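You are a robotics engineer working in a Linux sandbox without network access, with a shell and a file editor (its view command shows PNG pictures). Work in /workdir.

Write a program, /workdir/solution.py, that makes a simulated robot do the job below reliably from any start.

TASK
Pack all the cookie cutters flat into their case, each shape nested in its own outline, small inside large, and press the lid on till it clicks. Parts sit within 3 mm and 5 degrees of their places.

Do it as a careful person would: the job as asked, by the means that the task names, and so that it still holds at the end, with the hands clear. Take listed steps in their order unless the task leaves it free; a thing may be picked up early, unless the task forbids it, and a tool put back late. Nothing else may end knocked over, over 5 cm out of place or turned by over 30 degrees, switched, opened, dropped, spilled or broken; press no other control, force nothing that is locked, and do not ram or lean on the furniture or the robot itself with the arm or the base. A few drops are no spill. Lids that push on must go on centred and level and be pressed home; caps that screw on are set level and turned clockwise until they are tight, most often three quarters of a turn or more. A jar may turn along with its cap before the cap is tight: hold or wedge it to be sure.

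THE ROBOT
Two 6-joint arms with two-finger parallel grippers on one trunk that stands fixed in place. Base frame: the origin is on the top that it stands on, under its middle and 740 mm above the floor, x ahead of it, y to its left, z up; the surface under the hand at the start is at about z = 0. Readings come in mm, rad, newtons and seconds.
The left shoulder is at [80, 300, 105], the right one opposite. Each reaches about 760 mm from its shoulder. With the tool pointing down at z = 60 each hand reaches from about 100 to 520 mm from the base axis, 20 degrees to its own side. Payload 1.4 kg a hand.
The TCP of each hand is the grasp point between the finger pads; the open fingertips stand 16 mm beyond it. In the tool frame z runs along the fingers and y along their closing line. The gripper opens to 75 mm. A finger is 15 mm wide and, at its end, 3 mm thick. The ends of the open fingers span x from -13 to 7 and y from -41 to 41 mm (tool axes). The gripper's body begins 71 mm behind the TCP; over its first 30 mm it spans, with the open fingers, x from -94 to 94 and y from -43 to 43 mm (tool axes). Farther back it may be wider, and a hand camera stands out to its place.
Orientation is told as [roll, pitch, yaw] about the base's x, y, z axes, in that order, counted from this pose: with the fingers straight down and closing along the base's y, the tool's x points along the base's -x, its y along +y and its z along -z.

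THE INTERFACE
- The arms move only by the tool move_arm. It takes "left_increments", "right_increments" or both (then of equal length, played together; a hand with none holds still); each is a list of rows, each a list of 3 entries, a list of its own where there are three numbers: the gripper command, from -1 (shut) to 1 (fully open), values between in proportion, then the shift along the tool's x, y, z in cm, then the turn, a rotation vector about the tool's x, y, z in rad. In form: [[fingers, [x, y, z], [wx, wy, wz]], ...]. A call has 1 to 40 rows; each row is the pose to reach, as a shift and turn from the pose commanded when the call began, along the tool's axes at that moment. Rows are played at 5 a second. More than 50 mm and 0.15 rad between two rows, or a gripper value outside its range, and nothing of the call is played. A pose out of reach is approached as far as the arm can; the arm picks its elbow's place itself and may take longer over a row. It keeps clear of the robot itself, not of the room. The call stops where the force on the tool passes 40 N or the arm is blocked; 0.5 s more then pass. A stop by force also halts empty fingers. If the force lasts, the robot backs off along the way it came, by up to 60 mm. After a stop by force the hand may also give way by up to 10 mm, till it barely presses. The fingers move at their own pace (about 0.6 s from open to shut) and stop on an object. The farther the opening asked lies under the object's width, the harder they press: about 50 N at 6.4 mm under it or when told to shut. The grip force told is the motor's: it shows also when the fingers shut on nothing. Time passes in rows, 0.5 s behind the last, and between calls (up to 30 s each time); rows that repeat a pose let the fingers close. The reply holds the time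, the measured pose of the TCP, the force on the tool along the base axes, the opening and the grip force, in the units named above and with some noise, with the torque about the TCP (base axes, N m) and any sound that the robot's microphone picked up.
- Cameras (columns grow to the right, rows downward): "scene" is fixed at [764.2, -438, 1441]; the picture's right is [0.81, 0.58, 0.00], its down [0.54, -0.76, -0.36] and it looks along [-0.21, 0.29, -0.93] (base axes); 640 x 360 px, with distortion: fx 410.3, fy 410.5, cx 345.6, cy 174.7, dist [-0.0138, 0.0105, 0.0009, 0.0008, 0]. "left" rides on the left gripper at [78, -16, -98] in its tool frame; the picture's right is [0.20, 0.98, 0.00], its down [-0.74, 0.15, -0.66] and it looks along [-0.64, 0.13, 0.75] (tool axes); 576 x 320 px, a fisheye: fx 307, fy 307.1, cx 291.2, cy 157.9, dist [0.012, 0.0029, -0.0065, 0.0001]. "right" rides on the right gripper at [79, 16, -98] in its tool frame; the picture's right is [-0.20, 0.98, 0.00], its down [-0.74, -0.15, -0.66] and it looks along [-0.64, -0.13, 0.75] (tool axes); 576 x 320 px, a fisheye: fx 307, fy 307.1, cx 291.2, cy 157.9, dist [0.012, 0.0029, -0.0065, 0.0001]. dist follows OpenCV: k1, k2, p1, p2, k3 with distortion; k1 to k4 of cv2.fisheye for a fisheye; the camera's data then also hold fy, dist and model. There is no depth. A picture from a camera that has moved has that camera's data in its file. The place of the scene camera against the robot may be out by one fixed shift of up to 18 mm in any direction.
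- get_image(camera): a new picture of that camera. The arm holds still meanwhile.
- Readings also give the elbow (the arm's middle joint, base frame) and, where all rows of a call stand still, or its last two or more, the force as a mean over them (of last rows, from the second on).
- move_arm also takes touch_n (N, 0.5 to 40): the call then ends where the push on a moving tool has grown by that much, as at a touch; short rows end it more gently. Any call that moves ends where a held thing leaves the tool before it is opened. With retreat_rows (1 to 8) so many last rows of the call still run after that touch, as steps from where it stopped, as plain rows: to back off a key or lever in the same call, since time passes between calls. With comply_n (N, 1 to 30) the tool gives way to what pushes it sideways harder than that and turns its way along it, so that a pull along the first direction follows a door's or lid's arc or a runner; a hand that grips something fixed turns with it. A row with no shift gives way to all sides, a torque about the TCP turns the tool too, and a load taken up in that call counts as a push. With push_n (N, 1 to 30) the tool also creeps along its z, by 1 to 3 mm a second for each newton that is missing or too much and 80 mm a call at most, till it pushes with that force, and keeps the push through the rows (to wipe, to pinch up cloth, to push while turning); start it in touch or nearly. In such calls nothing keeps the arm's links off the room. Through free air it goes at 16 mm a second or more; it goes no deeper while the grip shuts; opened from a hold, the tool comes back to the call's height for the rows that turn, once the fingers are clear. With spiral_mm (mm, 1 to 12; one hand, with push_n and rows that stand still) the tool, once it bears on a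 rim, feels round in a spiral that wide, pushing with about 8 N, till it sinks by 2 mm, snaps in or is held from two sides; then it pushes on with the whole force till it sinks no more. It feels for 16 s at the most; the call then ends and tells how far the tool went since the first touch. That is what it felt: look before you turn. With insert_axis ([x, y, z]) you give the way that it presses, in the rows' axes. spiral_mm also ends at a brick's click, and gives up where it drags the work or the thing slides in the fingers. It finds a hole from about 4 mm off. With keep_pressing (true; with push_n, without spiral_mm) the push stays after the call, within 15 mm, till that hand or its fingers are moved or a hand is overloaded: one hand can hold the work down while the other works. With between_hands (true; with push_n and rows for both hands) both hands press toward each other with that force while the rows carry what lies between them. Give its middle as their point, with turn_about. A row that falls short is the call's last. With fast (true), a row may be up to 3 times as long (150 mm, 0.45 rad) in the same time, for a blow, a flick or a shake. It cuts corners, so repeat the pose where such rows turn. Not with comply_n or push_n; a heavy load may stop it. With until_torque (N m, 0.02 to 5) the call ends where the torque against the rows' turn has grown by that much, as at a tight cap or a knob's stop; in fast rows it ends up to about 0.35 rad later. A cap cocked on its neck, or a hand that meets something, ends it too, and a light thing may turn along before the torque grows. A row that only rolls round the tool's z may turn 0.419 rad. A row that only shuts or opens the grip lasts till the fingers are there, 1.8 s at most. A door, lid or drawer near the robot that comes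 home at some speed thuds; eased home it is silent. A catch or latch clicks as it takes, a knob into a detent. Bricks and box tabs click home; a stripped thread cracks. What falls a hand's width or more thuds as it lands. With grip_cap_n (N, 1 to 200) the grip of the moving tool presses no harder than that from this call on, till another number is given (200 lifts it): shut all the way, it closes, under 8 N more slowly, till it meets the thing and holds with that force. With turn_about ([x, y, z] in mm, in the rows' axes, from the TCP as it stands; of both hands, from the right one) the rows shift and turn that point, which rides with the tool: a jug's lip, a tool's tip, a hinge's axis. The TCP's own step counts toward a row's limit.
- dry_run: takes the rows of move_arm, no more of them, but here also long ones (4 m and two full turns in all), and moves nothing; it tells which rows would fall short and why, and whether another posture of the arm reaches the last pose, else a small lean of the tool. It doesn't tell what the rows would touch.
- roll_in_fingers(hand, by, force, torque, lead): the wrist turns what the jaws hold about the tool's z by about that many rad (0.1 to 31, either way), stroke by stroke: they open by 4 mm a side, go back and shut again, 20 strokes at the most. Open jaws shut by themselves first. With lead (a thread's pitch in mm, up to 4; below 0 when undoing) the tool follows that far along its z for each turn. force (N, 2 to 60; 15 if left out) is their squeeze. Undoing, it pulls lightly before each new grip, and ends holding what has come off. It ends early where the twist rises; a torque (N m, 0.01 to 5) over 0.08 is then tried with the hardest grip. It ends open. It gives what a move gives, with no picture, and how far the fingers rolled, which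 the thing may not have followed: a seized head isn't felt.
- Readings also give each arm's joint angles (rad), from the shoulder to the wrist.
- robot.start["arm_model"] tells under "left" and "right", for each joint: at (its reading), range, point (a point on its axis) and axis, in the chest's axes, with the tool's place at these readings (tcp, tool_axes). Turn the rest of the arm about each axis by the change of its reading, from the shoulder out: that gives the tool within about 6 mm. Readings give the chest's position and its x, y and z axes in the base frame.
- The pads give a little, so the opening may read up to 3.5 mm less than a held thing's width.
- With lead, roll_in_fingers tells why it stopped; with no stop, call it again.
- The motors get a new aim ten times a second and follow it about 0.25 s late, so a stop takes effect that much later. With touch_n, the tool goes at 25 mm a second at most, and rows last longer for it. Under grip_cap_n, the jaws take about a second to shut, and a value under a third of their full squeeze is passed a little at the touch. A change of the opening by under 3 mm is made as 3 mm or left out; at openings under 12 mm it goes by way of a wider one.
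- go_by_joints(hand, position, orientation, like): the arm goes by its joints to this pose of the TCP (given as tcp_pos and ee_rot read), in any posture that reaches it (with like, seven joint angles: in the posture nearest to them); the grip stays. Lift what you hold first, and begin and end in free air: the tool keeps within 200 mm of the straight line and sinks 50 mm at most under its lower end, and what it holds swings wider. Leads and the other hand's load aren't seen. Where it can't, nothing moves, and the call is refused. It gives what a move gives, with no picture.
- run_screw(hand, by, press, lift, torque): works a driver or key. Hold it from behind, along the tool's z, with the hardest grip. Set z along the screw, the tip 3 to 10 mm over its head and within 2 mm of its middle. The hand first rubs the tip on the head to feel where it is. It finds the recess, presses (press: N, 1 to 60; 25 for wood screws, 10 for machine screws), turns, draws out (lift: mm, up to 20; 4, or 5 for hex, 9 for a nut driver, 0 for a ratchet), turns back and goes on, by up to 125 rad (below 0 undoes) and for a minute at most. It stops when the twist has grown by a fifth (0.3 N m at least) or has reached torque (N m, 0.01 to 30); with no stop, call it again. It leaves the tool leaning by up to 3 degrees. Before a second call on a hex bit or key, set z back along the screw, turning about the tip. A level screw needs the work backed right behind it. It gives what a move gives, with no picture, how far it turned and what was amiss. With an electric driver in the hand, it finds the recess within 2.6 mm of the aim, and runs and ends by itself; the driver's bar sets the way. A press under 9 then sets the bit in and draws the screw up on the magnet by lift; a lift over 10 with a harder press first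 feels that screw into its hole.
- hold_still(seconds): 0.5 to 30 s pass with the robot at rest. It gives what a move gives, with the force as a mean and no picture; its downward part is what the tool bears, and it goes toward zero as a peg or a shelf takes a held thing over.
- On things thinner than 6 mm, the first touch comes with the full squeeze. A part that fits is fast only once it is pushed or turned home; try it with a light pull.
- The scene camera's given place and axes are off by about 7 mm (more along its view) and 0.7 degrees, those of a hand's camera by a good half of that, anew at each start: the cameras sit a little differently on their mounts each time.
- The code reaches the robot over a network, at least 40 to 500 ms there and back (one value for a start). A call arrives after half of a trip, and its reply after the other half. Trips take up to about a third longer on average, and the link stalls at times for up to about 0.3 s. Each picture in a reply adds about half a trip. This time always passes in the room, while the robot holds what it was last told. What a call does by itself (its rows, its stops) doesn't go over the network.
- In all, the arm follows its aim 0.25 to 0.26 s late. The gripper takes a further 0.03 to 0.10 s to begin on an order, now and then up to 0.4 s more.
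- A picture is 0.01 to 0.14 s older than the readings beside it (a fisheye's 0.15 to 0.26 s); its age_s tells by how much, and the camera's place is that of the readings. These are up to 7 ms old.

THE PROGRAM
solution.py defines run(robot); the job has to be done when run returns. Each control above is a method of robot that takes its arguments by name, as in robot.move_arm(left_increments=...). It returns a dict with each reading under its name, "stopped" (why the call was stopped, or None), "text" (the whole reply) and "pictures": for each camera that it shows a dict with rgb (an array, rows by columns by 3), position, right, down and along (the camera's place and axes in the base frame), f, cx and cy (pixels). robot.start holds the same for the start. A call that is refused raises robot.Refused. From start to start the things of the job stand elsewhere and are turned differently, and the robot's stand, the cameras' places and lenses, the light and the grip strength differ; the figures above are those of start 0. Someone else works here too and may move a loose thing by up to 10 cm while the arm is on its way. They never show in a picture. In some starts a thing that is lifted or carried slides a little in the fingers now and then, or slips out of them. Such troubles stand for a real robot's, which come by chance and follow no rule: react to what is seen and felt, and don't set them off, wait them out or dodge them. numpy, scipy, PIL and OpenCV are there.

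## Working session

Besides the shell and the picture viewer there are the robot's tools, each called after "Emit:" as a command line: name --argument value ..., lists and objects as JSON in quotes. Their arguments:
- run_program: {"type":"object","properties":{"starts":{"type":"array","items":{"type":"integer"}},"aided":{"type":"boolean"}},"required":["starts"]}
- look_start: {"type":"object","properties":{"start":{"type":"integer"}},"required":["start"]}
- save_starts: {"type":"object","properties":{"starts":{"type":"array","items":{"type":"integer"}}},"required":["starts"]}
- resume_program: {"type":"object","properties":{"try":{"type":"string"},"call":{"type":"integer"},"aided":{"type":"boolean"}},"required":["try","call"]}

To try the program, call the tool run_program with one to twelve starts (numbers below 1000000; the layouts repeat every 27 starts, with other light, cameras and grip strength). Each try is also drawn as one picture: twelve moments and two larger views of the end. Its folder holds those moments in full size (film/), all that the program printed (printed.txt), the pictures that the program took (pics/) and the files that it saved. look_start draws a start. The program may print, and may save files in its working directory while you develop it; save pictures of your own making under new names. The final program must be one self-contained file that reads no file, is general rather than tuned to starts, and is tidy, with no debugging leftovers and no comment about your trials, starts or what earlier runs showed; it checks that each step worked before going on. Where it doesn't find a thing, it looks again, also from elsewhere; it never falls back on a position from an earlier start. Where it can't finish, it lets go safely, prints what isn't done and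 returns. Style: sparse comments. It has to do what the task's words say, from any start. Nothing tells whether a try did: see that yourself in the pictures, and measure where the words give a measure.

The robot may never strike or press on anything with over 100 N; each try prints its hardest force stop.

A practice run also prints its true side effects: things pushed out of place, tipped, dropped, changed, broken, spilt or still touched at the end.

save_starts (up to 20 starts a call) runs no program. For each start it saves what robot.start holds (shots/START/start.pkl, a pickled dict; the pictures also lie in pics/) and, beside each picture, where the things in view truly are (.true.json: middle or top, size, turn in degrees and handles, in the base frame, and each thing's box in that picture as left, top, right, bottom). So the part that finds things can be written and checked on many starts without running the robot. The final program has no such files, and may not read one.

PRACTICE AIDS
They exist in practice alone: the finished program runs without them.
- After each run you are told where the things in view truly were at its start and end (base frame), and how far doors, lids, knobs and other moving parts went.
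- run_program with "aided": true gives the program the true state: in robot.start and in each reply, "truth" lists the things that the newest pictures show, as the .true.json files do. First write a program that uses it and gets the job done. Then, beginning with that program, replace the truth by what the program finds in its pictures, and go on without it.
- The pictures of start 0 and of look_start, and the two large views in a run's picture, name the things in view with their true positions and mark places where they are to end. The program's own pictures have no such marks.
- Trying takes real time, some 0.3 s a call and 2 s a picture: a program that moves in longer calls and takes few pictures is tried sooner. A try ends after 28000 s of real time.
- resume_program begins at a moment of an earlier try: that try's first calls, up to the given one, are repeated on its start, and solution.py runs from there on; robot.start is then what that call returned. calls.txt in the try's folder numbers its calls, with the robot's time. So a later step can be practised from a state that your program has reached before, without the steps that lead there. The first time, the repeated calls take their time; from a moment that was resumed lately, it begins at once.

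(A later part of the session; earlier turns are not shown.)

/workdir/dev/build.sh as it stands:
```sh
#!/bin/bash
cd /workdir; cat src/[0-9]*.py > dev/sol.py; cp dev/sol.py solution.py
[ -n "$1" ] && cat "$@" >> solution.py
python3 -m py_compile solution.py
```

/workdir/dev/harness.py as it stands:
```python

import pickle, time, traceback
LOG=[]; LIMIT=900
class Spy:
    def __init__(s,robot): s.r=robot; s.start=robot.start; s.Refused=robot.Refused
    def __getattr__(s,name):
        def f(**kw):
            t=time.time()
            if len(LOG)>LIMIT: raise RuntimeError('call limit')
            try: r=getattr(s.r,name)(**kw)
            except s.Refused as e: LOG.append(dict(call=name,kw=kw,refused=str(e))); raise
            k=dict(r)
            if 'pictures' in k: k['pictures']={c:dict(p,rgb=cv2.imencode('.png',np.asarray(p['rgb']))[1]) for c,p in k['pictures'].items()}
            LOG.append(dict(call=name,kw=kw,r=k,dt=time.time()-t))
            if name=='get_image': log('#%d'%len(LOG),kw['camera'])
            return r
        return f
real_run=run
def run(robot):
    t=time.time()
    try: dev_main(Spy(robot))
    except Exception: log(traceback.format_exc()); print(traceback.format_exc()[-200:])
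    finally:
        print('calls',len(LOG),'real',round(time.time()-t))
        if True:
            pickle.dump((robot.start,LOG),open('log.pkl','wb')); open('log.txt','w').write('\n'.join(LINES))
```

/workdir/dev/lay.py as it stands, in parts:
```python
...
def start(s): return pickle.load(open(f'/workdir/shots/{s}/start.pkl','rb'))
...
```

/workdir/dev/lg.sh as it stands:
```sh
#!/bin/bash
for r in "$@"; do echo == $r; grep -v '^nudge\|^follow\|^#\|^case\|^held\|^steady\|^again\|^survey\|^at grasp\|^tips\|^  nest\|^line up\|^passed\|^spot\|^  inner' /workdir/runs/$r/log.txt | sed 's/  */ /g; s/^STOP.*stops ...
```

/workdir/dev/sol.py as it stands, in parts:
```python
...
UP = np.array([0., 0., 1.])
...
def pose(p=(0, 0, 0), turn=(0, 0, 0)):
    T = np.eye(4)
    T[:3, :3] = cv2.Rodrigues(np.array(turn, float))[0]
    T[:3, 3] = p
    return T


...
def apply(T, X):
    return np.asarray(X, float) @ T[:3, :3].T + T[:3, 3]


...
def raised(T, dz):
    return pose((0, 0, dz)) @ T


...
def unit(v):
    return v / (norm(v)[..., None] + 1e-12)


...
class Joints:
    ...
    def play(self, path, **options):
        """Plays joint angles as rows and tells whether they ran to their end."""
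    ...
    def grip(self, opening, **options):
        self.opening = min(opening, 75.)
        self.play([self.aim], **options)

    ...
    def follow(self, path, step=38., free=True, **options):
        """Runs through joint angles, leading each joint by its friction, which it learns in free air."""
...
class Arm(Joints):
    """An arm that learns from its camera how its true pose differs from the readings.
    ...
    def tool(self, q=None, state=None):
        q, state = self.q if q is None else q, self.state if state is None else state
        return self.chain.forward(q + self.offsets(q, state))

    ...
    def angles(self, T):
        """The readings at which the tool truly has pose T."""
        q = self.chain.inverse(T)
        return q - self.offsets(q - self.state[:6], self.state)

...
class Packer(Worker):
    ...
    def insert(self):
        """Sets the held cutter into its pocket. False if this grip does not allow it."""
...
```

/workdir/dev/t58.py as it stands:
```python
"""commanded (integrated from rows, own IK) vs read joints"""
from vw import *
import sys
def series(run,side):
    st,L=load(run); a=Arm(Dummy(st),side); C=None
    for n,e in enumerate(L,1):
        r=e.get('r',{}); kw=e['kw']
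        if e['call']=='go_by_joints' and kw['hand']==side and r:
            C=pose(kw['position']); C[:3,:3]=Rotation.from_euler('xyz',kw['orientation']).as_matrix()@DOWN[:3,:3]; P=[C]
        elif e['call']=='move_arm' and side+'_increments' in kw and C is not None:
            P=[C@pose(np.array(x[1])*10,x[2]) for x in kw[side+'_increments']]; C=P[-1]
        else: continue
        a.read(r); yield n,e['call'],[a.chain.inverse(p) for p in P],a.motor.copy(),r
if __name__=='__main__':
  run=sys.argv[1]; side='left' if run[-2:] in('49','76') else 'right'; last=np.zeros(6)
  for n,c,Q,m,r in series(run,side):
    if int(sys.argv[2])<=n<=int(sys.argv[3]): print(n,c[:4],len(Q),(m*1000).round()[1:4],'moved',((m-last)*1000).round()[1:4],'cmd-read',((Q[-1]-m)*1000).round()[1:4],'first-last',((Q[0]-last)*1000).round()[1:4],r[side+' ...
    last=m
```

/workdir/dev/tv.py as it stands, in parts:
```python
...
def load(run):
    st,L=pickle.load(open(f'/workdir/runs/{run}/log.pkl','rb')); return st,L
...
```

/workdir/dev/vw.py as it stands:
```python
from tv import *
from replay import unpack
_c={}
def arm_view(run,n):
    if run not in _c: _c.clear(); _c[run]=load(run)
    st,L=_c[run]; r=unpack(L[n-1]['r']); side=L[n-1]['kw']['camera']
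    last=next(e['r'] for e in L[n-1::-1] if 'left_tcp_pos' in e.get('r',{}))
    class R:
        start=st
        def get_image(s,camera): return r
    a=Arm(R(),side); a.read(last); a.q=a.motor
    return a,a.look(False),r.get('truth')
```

Emit:
run_program --starts '[44,71,49,103,75,57]' --aided true

```text
start 44: the program ran to its end; ended at 147 s after 118 calls; force stops 0; side effects: none; picture: runs/030_start44/film.png
truly, at the start (base frame, mm): large star cutter middle [414.0, 100.0, 11.0], turned 69.0 degrees; medium star cutter middle [283.0, -34.0, 11.0], turned -116.0 degrees; small star cutter middle [462.0, 26.0, 11.0], turned 117.0 degrees; large heart cutter middle [331.0, -354.0, 11.0], turned -33.0 degrees; medium heart cutter middle [363.0, 4.0, 11.0], turned -97.0 degrees; small heart cutter middle [642.0, -58.0, 11.0], turned -97.0 degrees; large round cutter middle [536.0, -340.0, 11.0], turned -67.0 degrees; medium round cutter middle [267.0, 84.0, 11.0], turned -62.0 degrees; small round cutter middle [801.0, -358.0, 11.0], turned 130.0 degrees; tiny round cutter middle [138.0, -160.0, 11.0], turned -28.0 degrees; large square cutter middle [388.0, -461.0, 11.0], turned -158.0 degrees; medium square cutter middle [95.0, -34.0, 11.0], turned -3.0 degrees; small square cutter middle [270.0, -171.0, 11.0], turned 171.0 degrees; cutter case lid middle [702.0, -578.0, 21.0], turned 35.0 degrees; cookie cutter case middle [438.0, -198.0, 18.0], turned -45.0 degrees
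truly, at the end (base frame, mm): large star cutter middle [414.0, 100.0, 11.0], turned 69.0 degrees; medium star cutter middle [283.0, -34.0, 11.0], turned -116.0 degrees; small star cutter middle [462.0, 26.0, 11.0], turned 117.0 degrees; large heart cutter middle [331.0, -354.0, 11.0], turned -33.0 degrees; medium heart cutter middle [363.0, 4.0, 11.0], turned -97.0 degrees; small heart cutter middle [642.0, -58.0, 11.0], turned -97.0 degrees; large round cutter middle [536.0, -340.0, 11.0], turned -67.0 degrees; medium round cutter middle [267.0, 84.0, 11.0], turned -62.0 degrees; small round cutter middle [848.0, -356.0, 11.0], turned 140.0 degrees; tiny round cutter middle [138.0, -160.0, 11.0], turned -28.0 degrees; large square cutter middle [388.0, -461.0, 11.0], turned -158.0 degrees; medium square cutter middle [95.0, -34.0, 11.0], turned -3.0 degrees; small square cutter middle [270.0, -171.0, 11.0], turned 171.0 degrees; cutter case lid middle [702.0, -578.0, 21.0], turned 35.0 degrees; cookie cutter case middle [438.0, -198.0, 18.0], turned -45.0 degrees
calls 21
Trying again: the small round cutter does not show in the fingers.
The small round cutter has slipped out of the fingers.
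Trying again: the small round cutter does not show in the fingers.
The small round cutter has slipped out of the fingers.
Trying again: the small round cutter does not show in the fingers.
The small round cutter has slipped out of the fingers.
ain
    if P.persist(step,4): break
       ~~~~~~~~~^^^^^^^^
  File "solution.py", line 1795, in persist
    raise Trouble(trouble)
<run_path>.Trouble: there is no clear way to the small round cutter

calls 118 real 158

start 71: the program ran to its end; ended at 105 s after 82 calls; force stops 0; side effects: none; picture: runs/030_start71/film.png
truly, at the start (base frame, mm): large star cutter middle [414.0, 100.0, 11.0], turned 69.0 degrees; medium star cutter middle [283.0, -34.0, 11.0], turned -116.0 degrees; small star cutter middle [462.0, 26.0, 11.0], turned 117.0 degrees; large heart cutter middle [331.0, -354.0, 11.0], turned -33.0 degrees; medium heart cutter middle [363.0, 4.0, 11.0], turned -97.0 degrees; small heart cutter middle [642.0, -58.0, 11.0], turned -97.0 degrees; large round cutter middle [536.0, -340.0, 11.0], turned -67.0 degrees; medium round cutter middle [267.0, 84.0, 11.0], turned -62.0 degrees; small round cutter middle [801.0, -358.0, 11.0], turned 130.0 degrees; tiny round cutter middle [138.0, -160.0, 11.0], turned -28.0 degrees; large square cutter middle [388.0, -461.0, 11.0], turned -158.0 degrees; medium square cutter middle [95.0, -34.0, 11.0], turned -3.0 degrees; small square cutter middle [270.0, -171.0, 11.0], turned 171.0 degrees; cutter case lid middle [702.0, -578.0, 21.0], turned 35.0 degrees; cookie cutter case middle [438.0, -198.0, 18.0], turned -45.0 degrees
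truly, at the end (base frame, mm): 
calls 21
Trying again: the small round cutter does not show in the fingers.
The small round cutter has slipped out of the fingers.
Trying again: there is no clear way to the small round cutter.
Trying again: there is no clear way to the small round cutter.
ain
    if P.persist(step,4): break
       ~~~~~~~~~^^^^^^^^
  File "solution.py", line 1795, in persist
    raise Trouble(trouble)
<run_path>.Trouble: there is no clear way to the small round cutter

calls 82 real 108

start 49: the program ran to its end; ended at 188 s after 126 calls; force stops 1, the hardest at 40 N; side effects: none; picture: runs/030_start49/film.png
truly, at the start (base frame, mm): large star cutter middle [447.0, 402.0, 11.0], turned -68.0 degrees; medium star cutter middle [810.0, 399.0, 11.0], turned -127.0 degrees; small star cutter middle [329.0, 562.0, 11.0], turned 144.0 degrees; large heart cutter middle [259.0, 48.0, 11.0], turned -115.0 degrees; medium heart cutter middle [294.0, 465.0, 11.0], turned -93.0 degrees; small heart cutter middle [140.0, 77.0, 11.0], turned 127.0 degrees; large round cutter middle [113.0, -78.0, 11.0], turned 87.0 degrees; medium round cutter middle [468.0, 70.0, 11.0], turned 104.0 degrees; small round cutter middle [227.0, 273.0, 11.0], turned 154.0 degrees; tiny round cutter middle [626.0, 355.0, 11.0], turned -177.0 degrees; large square cutter middle [188.0, 170.0, 11.0], turned -68.0 degrees; medium square cutter middle [605.0, 223.0, 11.0], turned 62.0 degrees; small square cutter middle [273.0, 367.0, 11.0], turned 180.0 degrees; cutter case lid middle [388.0, -206.0, 21.0], turned 71.0 degrees; cookie cutter case middle [368.0, 198.0, 18.0], turned -135.0 degrees
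truly, at the end (base frame, mm): large star cutter middle [447.0, 402.0, 11.0], turned -68.0 degrees; medium star cutter middle [836.0, 412.0, 11.0], turned -121.0 degrees; small star cutter middle [329.0, 562.0, 11.0], turned 144.0 degrees; large heart cutter middle [259.0, 48.0, 11.0], turned -115.0 degrees; medium heart cutter middle [294.0, 465.0, 11.0], turned -93.0 degrees; small heart cutter middle [140.0, 77.0, 11.0], turned 127.0 degrees; large round cutter middle [113.0, -78.0, 11.0], turned 87.0 degrees; medium round cutter middle [468.0, 70.0, 11.0], turned 104.0 degrees; small round cutter middle [227.0, 273.0, 11.0], turned 154.0 degrees; tiny round cutter middle [626.0, 355.0, 11.0], turned -177.0 degrees; large square cutter middle [188.0, 170.0, 11.0], turned -68.0 degrees; medium square cutter middle [605.0, 223.0, 11.0], turned 62.0 degrees; small square cutter middle [273.0, 367.0, 11.0], turned 180.0 degrees; cutter case lid middle [388.0, -206.0, 21.0], turned 71.0 degrees
calls 21
Trying again: the medium star cutter does not show in the fingers.
The medium star cutter has slipped out of the fingers.
Trying again: the medium star cutter does not show in the fingers.
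The medium star cutter has slipped out of the fingers.
Trying again: the medium star cutter does not show in the fingers.
The medium star cutter has slipped out of the fingers.
ion.py", line 2297, in dev_main
    if P.persist(step,4): break
       ~~~~~~~~~^^^^^^^^
  File "solution.py", line 1795, in persist
    raise Trouble(trouble)
<run_path>.Trouble: the arm was stopped

calls 126 real 194

start 103: the program ran to its end; ended at 130 s after 80 calls; force stops 1, the hardest at 40 N; side effects: none; picture: runs/030_start103/film.png
truly, at the start (base frame, mm): large star cutter middle [447.0, 402.0, 11.0], turned -68.0 degrees; medium star cutter middle [810.0, 399.0, 11.0], turned -127.0 degrees; small star cutter middle [329.0, 562.0, 11.0], turned 144.0 degrees; large heart cutter middle [259.0, 48.0, 11.0], turned -115.0 degrees; medium heart cutter middle [294.0, 465.0, 11.0], turned -93.0 degrees; small heart cutter middle [140.0, 77.0, 11.0], turned 127.0 degrees; large round cutter middle [113.0, -78.0, 11.0], turned 87.0 degrees; medium round cutter middle [468.0, 70.0, 11.0], turned 104.0 degrees; small round cutter middle [227.0, 273.0, 11.0], turned 154.0 degrees; tiny round cutter middle [626.0, 355.0, 11.0], turned -177.0 degrees; large square cutter middle [188.0, 170.0, 11.0], turned -68.0 degrees; medium square cutter middle [605.0, 223.0, 11.0], turned 62.0 degrees; small square cutter middle [273.0, 367.0, 11.0], turned 180.0 degrees; cutter case lid middle [388.0, -206.0, 21.0], turned 71.0 degrees; cookie cutter case middle [368.0, 198.0, 18.0], turned -135.0 degrees
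truly, at the end (base frame, mm): large star cutter middle [447.0, 402.0, 11.0], turned -68.0 degrees; medium star cutter middle [812.0, 388.0, 22.0], turned -99.0 degrees; small star cutter middle [329.0, 562.0, 11.0], turned 144.0 degrees; large heart cutter middle [259.0, 48.0, 11.0], turned -115.0 degrees; medium heart cutter middle [294.0, 465.0, 11.0], turned -93.0 degrees; small heart cutter middle [140.0, 77.0, 11.0], turned 127.0 degrees; large round cutter middle [113.0, -78.0, 11.0], turned 87.0 degrees; medium round cutter middle [468.0, 70.0, 11.0], turned 104.0 degrees; tiny round cutter middle [626.0, 355.0, 11.0], turned -177.0 degrees; large square cutter middle [188.0, 170.0, 11.0], turned -68.0 degrees; medium square cutter middle [605.0, 223.0, 11.0], turned 62.0 degrees; small square cutter middle [273.0, 367.0, 11.0], turned 180.0 degrees; cutter case lid middle [388.0, -206.0, 21.0], turned 71.0 degrees; cookie cutter case middle [368.0, 198.0, 18.0], turned -135.0 degrees
calls 21
Trying again: the arm was stopped.
Trying again: the medium star cutter does not show in the fingers.
The medium star cutter has slipped out of the fingers.
calls 80 real 130

start 75: the program ran to its end; ended at 163 s after 105 calls; force stops 0; side effects: none; picture: runs/030_start75/film.png
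truly, at the start (base frame, mm): large star cutter middle [298.0, 212.0, 11.0], turned -75.0 degrees; medium star cutter middle [420.0, 6.0, 11.0], turned -90.0 degrees; small star cutter middle [473.0, -436.0, 11.0], turned 91.0 degrees; large heart cutter middle [423.0, -524.0, 11.0], turned -107.0 degrees; medium heart cutter middle [318.0, 23.0, 11.0], turned -150.0 degrees; small heart cutter middle [778.0, -365.0, 11.0], turned 75.0 degrees; large round cutter middle [708.0, -479.0, 11.0], turned -151.0 degrees; medium round cutter middle [272.0, -316.0, 11.0], turned 56.0 degrees; small round cutter middle [792.0, -263.0, 11.0], turned -28.0 degrees; tiny round cutter middle [60.0, -114.0, 11.0], turned 62.0 degrees; large square cutter middle [625.0, -396.0, 11.0], turned -24.0 degrees; medium square cutter middle [209.0, 106.0, 11.0], turned 25.0 degrees; small square cutter middle [281.0, -89.0, 11.0], turned -92.0 degrees; cutter case lid middle [700.0, -99.0, 21.0], turned -119.0 degrees; cookie cutter case middle [438.0, -198.0, 18.0], turned -45.0 degrees
truly, at the end (base frame, mm): large star cutter middle [298.0, 212.0, 11.0], turned -75.0 degrees; medium star cutter middle [420.0, 6.0, 11.0], turned -90.0 degrees; small star cutter middle [473.0, -436.0, 11.0], turned 91.0 degrees; large heart cutter middle [423.0, -524.0, 11.0], turned -107.0 degrees; medium heart cutter middle [318.0, 23.0, 11.0], turned -150.0 degrees; small heart cutter middle [519.0, -340.0, 11.0], turned 89.0 degrees; large round cutter middle [708.0, -479.0, 11.0], turned -151.0 degrees; medium round cutter middle [272.0, -316.0, 11.0], turned 56.0 degrees; small round cutter middle [766.0, -238.0, 23.0], turned 162.0 degrees; tiny round cutter middle [60.0, -114.0, 11.0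], turned 62.0 degrees; large square cutter middle [625.0, -396.0, 11.0], turned -24.0 degrees; medium square cutter middle [209.0, 106.0, 11.0], turned 25.0 degrees; small square cutter middle [281.0, -89.0, 11.0], turned -92.0 degrees; cutter case lid middle [700.0, -99.0, 21.0], turned -119.0 degrees; cookie cutter case middle [438.0, -198.0, 18.0], turned -45.0 degrees
calls 21
Trying again: the small round cutter does not show in the fingers.
The small round cutter has slipped out of the fingers.
got small heart cutter 5.7
calls 105 real 176

start 57: the program ran to its end; ended at 96 s after 74 calls; force stops 0; side effects: none; picture: runs/030_start57/film.png
truly, at the start (base frame, mm): large star cutter middle [362.0, 130.0, 11.0], turned 155.0 degrees; medium star cutter middle [127.0, -39.0, 11.0], turned -95.0 degrees; small star cutter middle [327.0, -364.0, 11.0], turned 94.0 degrees; large heart cutter middle [425.0, -616.0, 11.0], turned -151.0 degrees; medium heart cutter middle [245.0, -151.0, 11.0], turned -132.0 degrees; small heart cutter middle [498.0, -462.0, 11.0], turned -113.0 degrees; large round cutter middle [788.0, -521.0, 11.0], turned 0.0 degrees; medium round cutter middle [206.0, -248.0, 11.0], turned -38.0 degrees; small round cutter middle [753.0, -373.0, 11.0], turned -32.0 degrees; tiny round cutter middle [228.0, -63.0, 11.0], turned -61.0 degrees; large square cutter middle [278.0, -294.0, 11.0], turned 119.0 degrees; medium square cutter middle [425.0, 10.0, 11.0], turned -146.0 degrees; small square cutter middle [485.0, -52.0, 11.0], turned -9.0 degrees; cutter case lid middle [807.0, -121.0, 21.0], turned 89.0 degrees; cookie cutter case middle [438.0, -198.0, 18.0], turned -45.0 degrees
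truly, at the end (base frame, mm): large star cutter middle [362.0, 130.0, 11.0], turned 155.0 degrees; medium star cutter middle [127.0, -39.0, 11.0], turned -95.0 degrees; small star cutter middle [327.0, -364.0, 11.0], turned 94.0 degrees; large heart cutter middle [425.0, -616.0, 11.0], turned -151.0 degrees; medium heart cutter middle [245.0, -151.0, 11.0], turned -132.0 degrees; small heart cutter middle [498.0, -462.0, 11.0], turned -113.0 degrees; large round cutter middle [831.0, -529.0, 11.0], turned -12.0 degrees; medium round cutter middle [206.0, -248.0, 11.0], turned -38.0 degrees; small round cutter middle [753.0, -373.0, 11.0], turned -32.0 degrees; tiny round cutter middle [228.0, -63.0, 11.0], turned -61.0 degrees; large square cutter middle [278.0, -294.0, 11.0], turned 119.0 degrees; medium square cutter middle [425.0, 10.0, 11.0], turned -146.0 degrees; small square cutter middle [485.0, -52.0, 11.0], turned -9.0 degrees; cutter case lid middle [807.0, -121.0, 21.0], turned 89.0 degrees
calls 21
Trying again: the large round cutter does not show in the fingers.
The large round cutter has slipped out of the fingers.
Trying again: there is no clear way to the large round cutter.
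Trying again: there is no clear way to the large round cutter.
ain
    if P.persist(step,4): break
       ~~~~~~~~~^^^^^^^^
  File "solution.py", line 1795, in persist
    raise Trouble(trouble)
<run_path>.Trouble: there is no clear way to the large round cutter

calls 74 real 105
```

```bash
cd /workdir; for s in 44 71 49 103 75 57; do echo == $s; grep -E "^creep|^take|^dipped|^pick|^STOP" runs/030_start$s/log.txt | sed 's/  */ /g; s/^STOP.*stops so far/STOP/' | cut -c1-110 | grep -B1 -E "^dipped|^take|^STOP" | grep -v "^--"; done; python3 - <<'E'
import sys; sys.path.insert(0,'/workdir/dev')
from vw import *
for run,name in (('030_start44','small round'),('030_start57','large round'),('030_start75','small round'),('030_start71','small round')):
  st,L=load(run); last=None
  for n,e in enumerate(L,1):
    r=e.get('r',{})
    if 'grip_cap_n' in e['kw']: print(run[-2:],n,'cap',e['kw']['grip_cap_n'],r['right_finger_gap'],r['right_grasp_force'],r['time_s'],r['right_tcp_pos'])
    for x in r.get('truth',[]):
        if name in x['name']:
            s=(x['centre'],x['tilt'])
            if s!=last: print(run[-2:],n,e['call'],s)
            last=s
E
```

```text
== 44
creep [-2.1 -1.9 0.1] 0.98 [ 811.2 -360.9 -0.3] 0.00 [ -86.7 1240.5 706. 268.4 -250.1 -1834. ] [ 6.5 35.3 14.7
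dipped [ -1.8 -3.3 1.2 -1.2 1.9 -40. ]
take small round cutter 3.16 0.00 [-2.1 -3.5 1.1]
creep [-0.2 0.3 -0.2] 1.08 [ 832.7 -357. -0.1] 0.00 [ -75.1 1325.1 620.9 165.9 -238.5 -1812.7] [ 0.6 31.6 7.2 
dipped [ -0.9 0.2 1.2 -5.8 -23. -3.3]
take small round cutter 3.16 0.00 [-1.2 0.1 1.3]
creep [-1.2 0.5 -0.1] 1.21 [ 847.1 -355.1 0.1] 0.00 [ -90.3 1363.5 662.8 -59.2 99.4 1523.9] [ 4.4 41.3 -6.8 -5
dipped [ -1.2 0.6 1.2 7.3 -29.8 -4.9]
take small round cutter 3.16 0.00 [-1.4 0.6 1.1]
== 71
creep [-1.6 -0.2 0.5] 0.98 [ 809.2 -362.7 -0.5] 0.00 [-108.4 1235.1 724.2 237. 87.4 1562.1] [-0.5 39.7 1.5 -7.
dipped [-0.8 1.8 1.8 5.5 -3.7 70. ]
take small round cutter 3.16 0.00 [-2.5 1.9 -0.1]
== 49
creep [-1.7 -0.6 0.1] 0.99 [807. 390.7 -0.5] 0.00 [ 65.9 1287.9 577.8 235.8 -458.8 -1922.7] [ 2.3 31.6 5.4 -7.
dipped [ -1.6 -0.9 1.6 -23.1 -16.3 -0.1]
take medium star cutter 4.42 0.00 [-3.9 0.3 1.3]
creep [-2.1 -1. 0.5] 1.05 [806.9 384.5 -0.9] 0.00 [ 147.7 1183.9 853.2 -59.2 -130.7 -1646. ] [ 1.1 36.3 -0.2 -
dipped [-1.2 -1.6 2.4 -5.9 10.2 -5.8]
take medium star cutter 4.42 0.00 [-2.4 -2.2 -0.3]
creep [-0.7 -0.8 0.1] 1.09 [820.6 393.2 -0.6] 0.00 [ 83.5 1289.4 671.8 7.2 -398.4 -1798. ] [ 0.1 32.6 1.7 -7.7
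dipped [ -0.6 -1.3 1.6 -13.5 7.8 -9. ]
take medium star cutter 4.42 0.00 [-0. -1. 0.8]
pick medium star cutter [816. 400.8 0.4] cost 28.37 q [ 28.3 1299.5 612.5 112.1 -628.6 -1935.2] tilt 1.14 25.4
STOP: 1, the hardest at 40 N stopped in row 14 (left hand): the force on the tool passed its limit at 40 N (th
== 103
pick medium star cutter [797.8 391.2 0.4] cost 15.54 q [ 56.7 1235.1 596. 315.7 -467.4 -1921.3] tilt 0.98 25.6
STOP: 1, the hardest at 40 N stopped in row 10 (left hand): the force on the tool passed its limit at 40 N (th
creep [-1.8 -0.3 -0.6] 0.98 [790.3 390.2 -1.3] 0.00 [ 59.7 1192.8 764.8 154.4 -480.3 -1907.5] [ 2.2 32.7 2.9 -
dipped [ -0.6 -1.1 0.7 -13.5 33.4 1.3]
take medium star cutter 4.42 0.00 [-3.2 -0.2 -1. ]
== 75
creep [-0.3 0.3 -0.1] 0.89 [ 783.8 -258. -0.2] 0.00 [ -20.1 1166.5 777.6 270.5 -36.7 1531.8] [ -0.5 34.3 2.7 -
dipped [ -0.2 0.1 0.8 0.1 7.3 -12.2]
take small round cutter 3.16 0.00 [-2.3 0.5 -1.5]
creep [-1.5 0.2 -0.2] 0.80 [ 773.5 -361.8 -0.3] 0.00 [-116.5 1202.5 638.6 467.9 116.7 1682.2] [ 0.2 39.4 10.4 
dipped [ 0. 1.6 1. 18.9 -4.9 -5.8]
take small heart cutter 6.43 5.70 [0.4 0.2 4.9]
== 57
creep [-1.4 0.9 0.4] 1.04 [ 794.1 -523.5 -0.4] 0.00 [ -318.4 1240.4 747. 147. -272.5 -1713.6] [ 1.7 29.3 1.7 -
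dipped [ -1.4 -2.7 2. -14.3 -17.9 -115.7]
take large round cutter 2.88 0.00 [ 0.4 -3.3 7.2]
44 1 go_by_joints ([801.0, -358.0, 11.0], 0)
44 44 cap 6.0 0.0 32.7 59.6 [779.6, -363.3, 19.3]
44 44 move_arm ([821.0, -354.0, 11.0], 180)
44 45 cap 18.0 0.0 32.8 60.6 [779.6, -363.2, 19.2]
44 73 move_arm ([822.0, -354.0, 11.0], 180)
44 76 cap 6.0 0.0 43.7 93.6 [798.7, -358.4, 18.9]
44 76 move_arm ([836.0, -351.0, 11.0], 0)
44 77 cap 18.0 0.0 43.1 94.5 [798.6, -358.4, 18.7]
44 107 cap 6.0 0.0 40.3 135.4 [808.3, -340.8, 10.4]
44 107 move_arm ([848.0, -356.0, 11.0], 0)
44 108 cap 18.0 0.0 39.8 136.3 [808.1, -340.8, 9.9]
57 1 go_by_joints ([788.0, -521.0, 11.0], 0)
57 47 move_arm ([790.0, -521.0, 11.0], 0)
57 50 cap 6.0 0.0 24.3 60.9 [755.0, -526.7, 26.1]
57 50 move_arm ([831.0, -529.0, 11.0], 0)
57 51 cap 18.0 0.0 23.9 61.7 [754.9, -526.8, 26.0]
75 1 go_by_joints ([792.0, -263.0, 11.0], 0)
75 41 cap 6.0 0.0 24.6 54.0 [761.6, -263.3, 29.7]
75 41 move_arm ([762.0, -237.0, 23.0], 90)
75 42 cap 18.0 0.0 24.9 55.0 [761.6, -263.4, 29.7]
75 42 move_arm ([766.0, -238.0, 23.0], 90)
75 79 cap 6.0 6.2 6.5 110.3 [760.6, -357.0, 36.6]
75 80 cap 18.0 5.7 18.5 111.3 [761.5, -357.0, 36.9]
71 1 go_by_joints ([801.0, -358.0, 11.0], 0)
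71 51 cap 6.0 0.0 28.5 69.4 [773.6, -348.1, 11.7]
71 52 cap 18.0 0.0 29.0 70.2 [773.5, -348.1, 11.6]
```

```bash
cd /workdir/dev; python3 - <<'E'
from t58 import *
for n,c,Q,m,r in series('030_start44','right'):
    if 38<=n<=44: print(n,c,np.round(Q[-1],5).tolist(),(m*1000).round(),r['right_finger_gap'])
st,L=load('030_start44')
print([(n,e['call']) for n,e in enumerate(L,1)][36:46]); print(L[40]['kw'])
E
sed -n 38,46p ../runs/030_start44/calls.txt | cut -c1-120; cat pics.py
```

```text
39 move_arm [-0.08284, 1.27257, 0.72077, 0.25502, -0.24987, -1.83265] [  -87.  1236.   712.   272.  -249. -1833.] 24.8
41 move_arm [-0.0802, 1.2758, 0.72077, 0.24407, -0.24987, -1.83265] [  -87.  1240.   706.   268.  -250. -1834.] 24.8
43 move_arm [-0.0867, 1.24047, 0.70604, 0.28837, -0.25012, -1.83402] [  -88.  1234.   715.   263.  -250. -1833.] 24.8
44 move_arm [-0.0867, 1.24047, 0.70604, 0.28837, -0.25012, -1.83402] [  -88.  1234.   716.   265.  -250. -1836.] 0.0
[(37, 'move_arm'), (38, 'get_image'), (39, 'move_arm'), (40, 'get_image'), (41, 'move_arm'), (42, 'get_image'), (43, 'move_arm'), (44, 'move_arm'), (45, 'move_arm'), (46, 'move_arm')]
{'right_increments': [[np.float64(-0.33571949159968284), [-0.1362211003852508, -0.10878344090510836, 0.143293316879533], [0.007364279545729777, -0.00016362720886406855, -0.0035053830305000525]], [np.float64(-0.33571949159968284), [-0.1362211003852508, -0.10878344090510836, 0.143293316879533], [0.007364279545729777, -0.00016362720886406855, -0.0035053830305000525]], [np.float64(-0.33571949159968284), [-0.1362211003852508, -0.10878344090510836, 0.143293316879533], [0.007364279545729777, -0.00016362720886406855, -0.0035053830305000525]]]}
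38 53.0 s get_image
39 54.5 s move_arm
40 54.8 s get_image
41 56.3 s move_arm
42 56.5 s get_image
43 57.6 s move_arm
44 59.6 s move_arm
45 60.6 s move_arm
46 62.7 s move_arm
"""pics.py RUN out n1 n2 ...: contact sheet of the pictures of those calls, with truth of a name"""
import pickle,sys,cv2,numpy as np
run,out=sys.argv[1:3]; ns=[int(a) for a in sys.argv[3:] if a.isdigit()]; name=[a for a in sys.argv[3:] if not a.isdigit()]
st,L=pickle.load(open(f'/workdir/runs/{run}/log.pkl','rb')); ims=[]
for n in ns:
    r=L[n-1]['r']
    for c,p in r['pictures'].items():
        im=cv2.imdecode(p['rgb'],1)[...,::-1].copy(); im=cv2.resize(im,(576,320))
        cv2.putText(im,str(n),(5,20),0,.7,(255,255,255),2); ims.append(im)
    for t in r.get('truth',[]):
        if name and name[0] in t['name']: print(n,t['name'],t['centre'],t['yaw'],t['tilt'])
while len(ims)%2: ims.append(ims[0]*0)
cv2.imwrite(out,np.vstack([np.hstack(ims[k:k+2]) for k in range(0,len(ims),2)]))
```

```bash
cd /workdir; cat > dev/m4.py <<'E'
class Fake:
    def __init__(s,robot):
        s.r=robot; s.Refused=robot.Refused; s.start=dict(robot.start)
        s.start['arm_model']={'right':{'point':[[60,-300,0],[0,0,0]],'range':[[-3,3],[-3,3],[-3,3],[-3,3],[-3,3],[-2,5],[-3,3]]}}
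    def __getattr__(s,n): return getattr(s.r,n)
def dev_main(robot):
    arm=Arm(Fake(robot),'right'); arm.aim=np.array(AIM); arm.opening=24.9
    def show(tag):
        t=[x for x in arm.reply.get('truth',[]) if NAME in x['name']]
        print(tag,arm.width,arm.reply['right_grasp_force'],(arm.motor[1:4]*1000).round(),arm.reply['right_tcp_pos'],[(x['centre'],x['tilt'],x['foot_top_z']) for x in t])
    show('start')
    script(arm,show)
E
cat > dev/x.py <<'E'
AIM=[-0.0802, 1.2758, 0.72077, 0.24407, -0.24987, -1.83265]; NAME='small round'
def script(arm,show):
    arm.play([np.r_[arm.aim[:3], arm.motor[3] + .045, arm.aim[4:]]]); show('dip')
    for o in (21.5,18,15,12,9,6,0):
        arm.grip(o,grip_cap_n=6.); show(o)
E
dev/build.sh dev/harness.py dev/m4.py dev/x.py
```

```text
(no output)
```

Emit:
resume_program --try "030_start44" --call 41 --aided true

```text
start 44: the program ran to its end; ended at 67 s after 8 calls; force stops 0; side effects: cc round small is still touched; picture: runs/031_start44/film.png
truly, at the start (base frame, mm): large star cutter middle [414.0, 100.0, 11.0], turned 69.0 degrees; medium star cutter middle [283.0, -34.0, 11.0], turned -116.0 degrees; small star cutter middle [462.0, 26.0, 11.0], turned 117.0 degrees; large heart cutter middle [331.0, -354.0, 11.0], turned -33.0 degrees; medium heart cutter middle [363.0, 4.0, 11.0], turned -97.0 degrees; small heart cutter middle [642.0, -58.0, 11.0], turned -97.0 degrees; large round cutter middle [536.0, -340.0, 11.0], turned -67.0 degrees; medium round cutter middle [267.0, 84.0, 11.0], turned -62.0 degrees; small round cutter middle [801.0, -358.0, 11.0], turned 130.0 degrees; tiny round cutter middle [138.0, -160.0, 11.0], turned -28.0 degrees; large square cutter middle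 [388.0, -461.0, 11.0], turned -158.0 degrees; medium square cutter middle [95.0, -34.0, 11.0], turned -3.0 degrees; small square cutter middle [270.0, -171.0, 11.0], turned 171.0 degrees; cutter case lid middle [702.0, -578.0, 21.0], turned 35.0 degrees; cookie cutter case middle [438.0, -198.0, 18.0], turned -45.0 degrees
truly, at the end (base frame, mm): large star cutter middle [414.0, 100.0, 11.0], turned 69.0 degrees; medium star cutter middle [283.0, -34.0, 11.0], turned -116.0 degrees; small star cutter middle [462.0, 26.0, 11.0], turned 117.0 degrees; medium heart cutter middle [363.0, 4.0, 11.0], turned -97.0 degrees; small heart cutter middle [642.0, -58.0, 11.0], turned -97.0 degrees; medium round cutter middle [267.0, 84.0, 11.0], turned -62.0 degrees; small round cutter middle [782.0, -363.0, 23.0], turned 77.0 degrees; tiny round cutter middle [138.0, -160.0, 11.0], turned -28.0 degrees; large square cutter middle [388.0, -461.0, 11.0], turned -158.0 degrees; medium square cutter middle [95.0, -34.0, 11.0], turned -3.0 degrees; small square cutter middle [270.0, -171.0, 11.0], turned 171.0 degrees; cutter case lid middle [702.0, -578.0, 21.0], turned 35.0 degrees; cookie cutter case middle [438.0, -198.0, 18.0], turned -45.0 degrees
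start 24.8 0.1 [1240.  706.  268.] [780.3, -362.9, 18.3] [([801.0, -358.0, 11.0], 0, [0.0, 22.0])]
dip 24.7 0.0 [1236.  715.  264.] [779.5, -362.6, 17.9] [([801.0, -358.0, 11.0], 0, [0.0, 22.0])]
21.5 21.6 0.1 [1237.  713.  270.] [779.0, -362.4, 16.6] [([801.0, -358.0, 11.0], 0, [0.0, 22.0])]
18 18.6 0.4 [1238.  713.  275.] [778.4, -362.2, 15.4] [([801.0, -358.0, 11.0], 0, [0.0, 22.0])]
15 15.0 2.1 [1236.  717.  265.] [779.3, -362.2, 17.0] [([802.0, -358.0, 12.0], 4, [0.0, 25.0])]
12 11.0 0.0 [1239.  716.  279.] [777.3, -361.9, 12.5] [([788.0, -361.0, 25.0], 125, [-7.0, 57.0])]
9 9.6 0.1 [1241.  715.  279.] [777.3, -361.7, 12.0] [([787.0, -362.0, 25.0], 126, [-7.0, 56.0])]
6 5.9 0.0 [1243.  714.  283.] [776.7, -361.4, 10.5] [([786.0, -362.0, 25.0], 129, [-6.0, 55.0])]
0 0.0 11.6 [1243.  719.  286.] [775.5, -361.2, 7.7] [([782.0, -363.0, 23.0], 138, [-5.0, 52.0])]
calls 8 real 13
```

```bash
cd /workdir; cat > dev/x.py <<'E'
AIM=[-0.0802, 1.2758, 0.72077, 0.24407, -0.24987, -1.83265]; NAME='small round'
def script(arm,show):
    arm.play([np.r_[arm.aim[:3], arm.motor[3] + .045, arm.aim[4:]]])
    arm.grip(20); show(20)
    T=arm.tool(); tip=apply(T,(0,0,16)); d=unit(np.r_[tip[:2]-arm.chain.base[:2],0]); axis=np.cross(UP,d)
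    def at(s): return arm.angles(pose(tip-s*d-8*UP,axis*s*.0018)@pose(-tip)@T)
    for a in range(0,120,15):
        arm.follow([at(a+s) for s in (5,10,15)],step=8,free=False); show(a+15)
E
dev/build.sh dev/harness.py dev/m4.py dev/x.py
```

```text
(no output)
```

Emit:
resume_program --try "030_start44" --call 41 --aided true

```text
start 44: the program ran to its end; ended at 76 s after 10 calls; force stops 0; side effects: none; picture: runs/032_start44/film.png
truly, at the start (base frame, mm): large star cutter middle [414.0, 100.0, 11.0], turned 69.0 degrees; medium star cutter middle [283.0, -34.0, 11.0], turned -116.0 degrees; small star cutter middle [462.0, 26.0, 11.0], turned 117.0 degrees; large heart cutter middle [331.0, -354.0, 11.0], turned -33.0 degrees; medium heart cutter middle [363.0, 4.0, 11.0], turned -97.0 degrees; small heart cutter middle [642.0, -58.0, 11.0], turned -97.0 degrees; large round cutter middle [536.0, -340.0, 11.0], turned -67.0 degrees; medium round cutter middle [267.0, 84.0, 11.0], turned -62.0 degrees; small round cutter middle [801.0, -358.0, 11.0], turned 130.0 degrees; tiny round cutter middle [138.0, -160.0, 11.0], turned -28.0 degrees; large square cutter middle [388.0, -461.0, 11.0], turned -158.0 degrees; medium square cutter middle [95.0, -34.0, 11.0], turned -3.0 degrees; small square cutter middle [270.0, -171.0, 11.0], turned 171.0 degrees; cutter case lid middle [702.0, -578.0, 21.0], turned 35.0 degrees; cookie cutter case middle [438.0, -198.0, 18.0], turned -45.0 degrees
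truly, at the end (base frame, mm): large star cutter middle [414.0, 100.0, 11.0], turned 69.0 degrees; medium star cutter middle [283.0, -34.0, 11.0], turned -116.0 degrees; small star cutter middle [462.0, 26.0, 11.0], turned 117.0 degrees; medium heart cutter middle [363.0, 4.0, 11.0], turned -97.0 degrees; small heart cutter middle [642.0, -58.0, 11.0], turned -97.0 degrees; large round cutter middle [536.0, -340.0, 11.0], turned -67.0 degrees; medium round cutter middle [267.0, 84.0, 11.0], turned -62.0 degrees; small round cutter middle [794.0, -355.0, 11.0], turned 152.0 degrees; tiny round cutter middle [138.0, -160.0, 11.0], turned -28.0 degrees; large square cutter middle [388.0, -461.0, 11.0], turned -158.0 degrees; medium square cutter middle [95.0, -34.0, 11.0], turned -3.0 degrees; small square cutter middle [270.0, -171.0, 11.0], turned 171.0 degrees; cutter case lid middle [702.0, -578.0, 21.0], turned 35.0 degrees; cookie cutter case middle [438.0, -198.0, 18.0], turned -45.0 degrees
start 24.8 0.1 [1240.  706.  268.] [780.3, -362.9, 18.3] [([801.0, -358.0, 11.0], 0, [0.0, 22.0])]
20 19.5 0.1 [1238.  714.  272.] [778.7, -362.4, 15.8] [([801.0, -358.0, 11.0], 0, [0.0, 22.0])]
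15 19.6 0.0 [1159.  869.  190.] [768.5, -361.7, 17.8] [([795.0, -358.0, 17.0], 17, [-3.0, 37.0])]
30 19.6 0.0 [1095.  976.  170.] [755.4, -360.4, 17.6] [([785.0, -358.0, 21.0], 30, [-5.0, 47.0])]
45 19.7 0.0 [1028. 1083.  159.] [739.9, -359.6, 17.7] [([794.0, -355.0, 11.0], 0, [0.0, 22.0])]
60 19.6 0.1 [ 972. 1166.  162.] [725.1, -358.8, 17.4] [([794.0, -355.0, 11.0], 0, [0.0, 22.0])]
75 19.6 0.0 [ 916. 1253.  157.] [709.7, -356.7, 17.3] [([794.0, -355.0, 11.0], 0, [0.0, 22.0])]
90 19.6 0.1 [ 873. 1315.  163.] [697.0, -355.8, 17.2] [([794.0, -355.0, 11.0], 0, [0.0, 22.0])]
105 19.6 0.0 [ 824. 1386.  168.] [682.1, -353.9, 17.4] [([794.0, -355.0, 11.0], 0, [0.0, 22.0])]
120 19.6 0.2 [ 782. 1443.  178.] [668.7, -352.4, 17.1] [([794.0, -355.0, 11.0], 0, [0.0, 22.0])]
calls 10 real 18
```

```bash
cd /workdir; cat > dev/x.py <<'E'
AIM=[-0.0802, 1.2758, 0.72077, 0.24407, -0.24987, -1.83265]; NAME='small round'
def script(arm,show):
    arm.play([np.r_[arm.aim[:3], arm.motor[3] + .045, arm.aim[4:]]])
    arm.grip(18); show(18)
    T=arm.tool(); tip=apply(T,(0,0,16)); d=unit(np.r_[tip[:2]-arm.chain.base[:2],0]); axis=np.cross(UP,d)
    def at(s): return arm.angles(pose(tip-s*d-8*UP,axis*s*.006)@pose(-tip)@T)
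    arm.follow([at(s) for s in (4,8,12)],step=8,free=False); show('back')
    for o in (15,12,9,6,0):
        arm.grip(o,grip_cap_n=18.); show(o)
    arm.follow([arm.angles(raised(arm.tool(),20))],step=8,free=False); show('up')
E
dev/build.sh dev/harness.py dev/m4.py dev/x.py
```

```text
(no output)
```

Emit:
resume_program --try "030_start44" --call 41 --aided true

```text
start 44: the program ran to its end; ended at 71 s after 9 calls; force stops 0; side effects: cc round small is still touched; picture: runs/033_start44/film.png
truly, at the start (base frame, mm): large star cutter middle [414.0, 100.0, 11.0], turned 69.0 degrees; medium star cutter middle [283.0, -34.0, 11.0], turned -116.0 degrees; small star cutter middle [462.0, 26.0, 11.0], turned 117.0 degrees; large heart cutter middle [331.0, -354.0, 11.0], turned -33.0 degrees; medium heart cutter middle [363.0, 4.0, 11.0], turned -97.0 degrees; small heart cutter middle [642.0, -58.0, 11.0], turned -97.0 degrees; large round cutter middle [536.0, -340.0, 11.0], turned -67.0 degrees; medium round cutter middle [267.0, 84.0, 11.0], turned -62.0 degrees; small round cutter middle [801.0, -358.0, 11.0], turned 130.0 degrees; tiny round cutter middle [138.0, -160.0, 11.0], turned -28.0 degrees; large square cutter middle [388.0, -461.0, 11.0], turned -158.0 degrees; medium square cutter middle [95.0, -34.0, 11.0], turned -3.0 degrees; small square cutter middle [270.0, -171.0, 11.0], turned 171.0 degrees; cutter case lid middle [702.0, -578.0, 21.0], turned 35.0 degrees; cookie cutter case middle [438.0, -198.0, 18.0], turned -45.0 degrees
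truly, at the end (base frame, mm): large star cutter middle [414.0, 100.0, 11.0], turned 69.0 degrees; medium star cutter middle [283.0, -34.0, 11.0], turned -116.0 degrees; small star cutter middle [462.0, 26.0, 11.0], turned 117.0 degrees; medium heart cutter middle [363.0, 4.0, 11.0], turned -97.0 degrees; small heart cutter middle [642.0, -58.0, 11.0], turned -97.0 degrees; large round cutter middle [536.0, -340.0, 11.0], turned -67.0 degrees; medium round cutter middle [267.0, 84.0, 11.0], turned -62.0 degrees; small round cutter middle [794.0, -358.0, 49.0], turned 117.0 degrees; tiny round cutter middle [138.0, -160.0, 11.0], turned -28.0 degrees; large square cutter middle [388.0, -461.0, 11.0], turned -158.0 degrees; medium square cutter middle [95.0, -34.0, 11.0], turned -3.0 degrees; small square cutter middle [270.0, -171.0, 11.0], turned 171.0 degrees; cutter case lid middle [702.0, -578.0, 21.0], turned 35.0 degrees; cookie cutter case middle [438.0, -198.0, 18.0], turned -45.0 degrees
start 24.8 0.1 [1240.  706.  268.] [780.3, -362.9, 18.3] [([801.0, -358.0, 11.0], 0, [0.0, 22.0])]
18 17.8 1.0 [1238.  714.  271.] [778.7, -362.3, 15.8] [([801.0, -358.0, 11.0], 1, [0.0, 23.0])]
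back 17.7 0.2 [1221.  706.  333.] [772.6, -361.7, 18.5] [([797.0, -358.0, 17.0], 16, [-2.0, 36.0])]
15 14.8 0.1 [1220.  704.  338.] [772.3, -361.6, 19.4] [([794.0, -358.0, 16.0], 13, [-2.0, 34.0])]
12 11.8 0.2 [1215.  709.  333.] [772.7, -361.6, 22.0] [([796.0, -358.0, 14.0], 8, [-1.0, 29.0])]
9 7.6 0.0 [1213.  703.  340.] [773.0, -361.5, 24.5] [([798.0, -358.0, 17.0], 15, [-2.0, 35.0])]
6 7.6 0.3 [1213.  702.  342.] [772.8, -361.4, 24.5] [([798.0, -358.0, 17.0], 15, [-2.0, 35.0])]
0 2.4 18.5 [1213.  700.  360.] [770.8, -361.2, 22.2] [([794.0, -358.0, 27.0], 57, [-4.0, 59.0])]
up 2.4 17.9 [1187.  667.  412.] [770.0, -361.0, 44.7] [([793.0, -358.0, 49.0], 57, [17.0, 80.0])]
calls 9 real 16
```

```bash
cd /workdir; cat > dev/aim.py <<'E'
"""aim.py RUN: the call before each 'dipped' and its commanded joints"""
from t58 import *
run=sys.argv[1]; side='left' if int(run.split('start')[1])%27==22 else 'right'
st,L=load(run); S={n:(Q[-1],r[side+'_finger_gap']) for n,c,Q,m,r in series(run,side)}
for n,e in enumerate(L,1):
    if e['kw'].get('grip_cap_n') in (6.,18.) and e['call']=='move_arm' and 'grip_cap_n' not in L[n-2]['kw']:
        k=max(m for m in S if m<n-1); print(run,k,np.round(S[k][0],5).tolist(),S[k][1])
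E
cd dev; for r in 030_start44 030_start71 030_start49 030_start103 030_start75 030_start57 029_start44 029_start49; do python3 aim.py $r | head -1; done; cd ..
cat > dev/x.py <<'E'
AIM=[-0.0802, 1.2758, 0.72077, 0.24407, -0.24987, -1.83265]; NAME='small round'
def script(arm,show):
    arm.play([np.r_[arm.aim[:3], arm.motor[3] + .045, arm.aim[4:]]])
    arm.grip(18); show(18)
    q=arm.motor.copy(); arm.play([q]); show('relaxed')
    for o in (15,12,9,6,0):
        arm.opening=o; arm.play([q-np.eye(6)[3]*(18-max(o,3))/480]*2,grip_cap_n=18.); show(o)
    arm.follow([arm.angles(raised(arm.tool(),20))],step=8,free=False); show('up')
E
dev/build.sh dev/harness.py dev/m4.py dev/x.py
```

```text
030_start44 41 [-0.0802, 1.2758, 0.72077, 0.24407, -0.24987, -1.83265] 24.8
030_start71 48 [-0.10888, 1.27484, 0.72567, 0.22976, 0.08746, 1.562] 24.8
030_start49 49 [0.06825, 1.31944, 0.58316, 0.22793, -0.45722, -1.92277] 25.2
030_start103 55 [0.06189, 1.22551, 0.76764, 0.13394, -0.4803, -1.90806] 25.2
030_start75 38 [-0.02062, 1.20087, 0.78031, 0.2581, -0.03281, 1.53204] 25.1
030_start57 47 [-0.31671, 1.26971, 0.7487, 0.13889, -0.27227, -1.71348] 25.0
029_start44 43 [-0.09742, 1.27763, 0.69778, 0.27189, -0.29844, -1.87361] 24.8
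029_start49 55 [0.06378, 1.21802, 0.79059, 0.10077, -0.47357, -1.90825] 25.2
```

Emit:
resume_program --try "030_start44" --call 41 --aided true

```text
start 44: the program ran to its end; ended at 69 s after 9 calls; force stops 0; side effects: cc round small is still touched; picture: runs/034_start44/film.png
truly, at the start (base frame, mm): large star cutter middle [414.0, 100.0, 11.0], turned 69.0 degrees; medium star cutter middle [283.0, -34.0, 11.0], turned -116.0 degrees; small star cutter middle [462.0, 26.0, 11.0], turned 117.0 degrees; large heart cutter middle [331.0, -354.0, 11.0], turned -33.0 degrees; medium heart cutter middle [363.0, 4.0, 11.0], turned -97.0 degrees; small heart cutter middle [642.0, -58.0, 11.0], turned -97.0 degrees; large round cutter middle [536.0, -340.0, 11.0], turned -67.0 degrees; medium round cutter middle [267.0, 84.0, 11.0], turned -62.0 degrees; small round cutter middle [801.0, -358.0, 11.0], turned 130.0 degrees; tiny round cutter middle [138.0, -160.0, 11.0], turned -28.0 degrees; large square cutter middle [388.0, -461.0, 11.0], turned -158.0 degrees; medium square cutter middle [95.0, -34.0, 11.0], turned -3.0 degrees; small square cutter middle [270.0, -171.0, 11.0], turned 171.0 degrees; cutter case lid middle [702.0, -578.0, 21.0], turned 35.0 degrees; cookie cutter case middle [438.0, -198.0, 18.0], turned -45.0 degrees
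truly, at the end (base frame, mm): large star cutter middle [414.0, 100.0, 11.0], turned 69.0 degrees; medium star cutter middle [283.0, -34.0, 11.0], turned -116.0 degrees; small star cutter middle [462.0, 26.0, 11.0], turned 117.0 degrees; medium heart cutter middle [363.0, 4.0, 11.0], turned -97.0 degrees; small heart cutter middle [642.0, -58.0, 11.0], turned -97.0 degrees; large round cutter middle [536.0, -340.0, 11.0], turned -67.0 degrees; medium round cutter middle [267.0, 84.0, 11.0], turned -62.0 degrees; small round cutter middle [803.0, -360.0, 48.0], turned 110.0 degrees; tiny round cutter middle [138.0, -160.0, 11.0], turned -28.0 degrees; large square cutter middle [388.0, -461.0, 11.0], turned -158.0 degrees; medium square cutter middle [95.0, -34.0, 11.0], turned -3.0 degrees; small square cutter middle [270.0, -171.0, 11.0], turned 171.0 degrees; cutter case lid middle [702.0, -578.0, 21.0], turned 35.0 degrees; cookie cutter case middle [438.0, -198.0, 18.0], turned -45.0 degrees
start 24.8 0.1 [1240.  706.  268.] [780.3, -362.9, 18.3] [([801.0, -358.0, 11.0], 0, [0.0, 22.0])]
18 17.8 1.0 [1238.  714.  271.] [778.7, -362.3, 15.8] [([801.0, -358.0, 11.0], 1, [0.0, 23.0])]
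relaxed 17.8 0.7 [1232.  731.  248.] [779.3, -364.2, 17.2] [([802.0, -358.0, 11.0], 0, [0.0, 22.0])]
15 14.8 0.3 [1234.  726.  243.] [780.7, -363.3, 19.0] [([803.0, -358.0, 13.0], 4, [-1.0, 26.0])]
12 11.9 0.8 [1234.  726.  237.] [781.6, -363.5, 20.4] [([805.0, -358.0, 15.0], 10, [-1.0, 31.0])]
9 7.8 0.0 [1234.  724.  243.] [781.2, -363.8, 20.3] [([804.0, -358.0, 22.0], 33, [-4.0, 47.0])]
6 5.6 0.0 [1234.  724.  241.] [781.4, -363.1, 20.6] [([805.0, -359.0, 23.0], 41, [-5.0, 52.0])]
0 2.4 18.3 [1234.  724.  241.] [781.4, -363.5, 20.6] [([804.0, -360.0, 28.0], 58, [-4.0, 60.0])]
up 2.4 18.5 [1203.  704.  288.] [780.8, -362.9, 41.8] [([803.0, -360.0, 48.0], 58, [17.0, 80.0])]
calls 9 real 15
```

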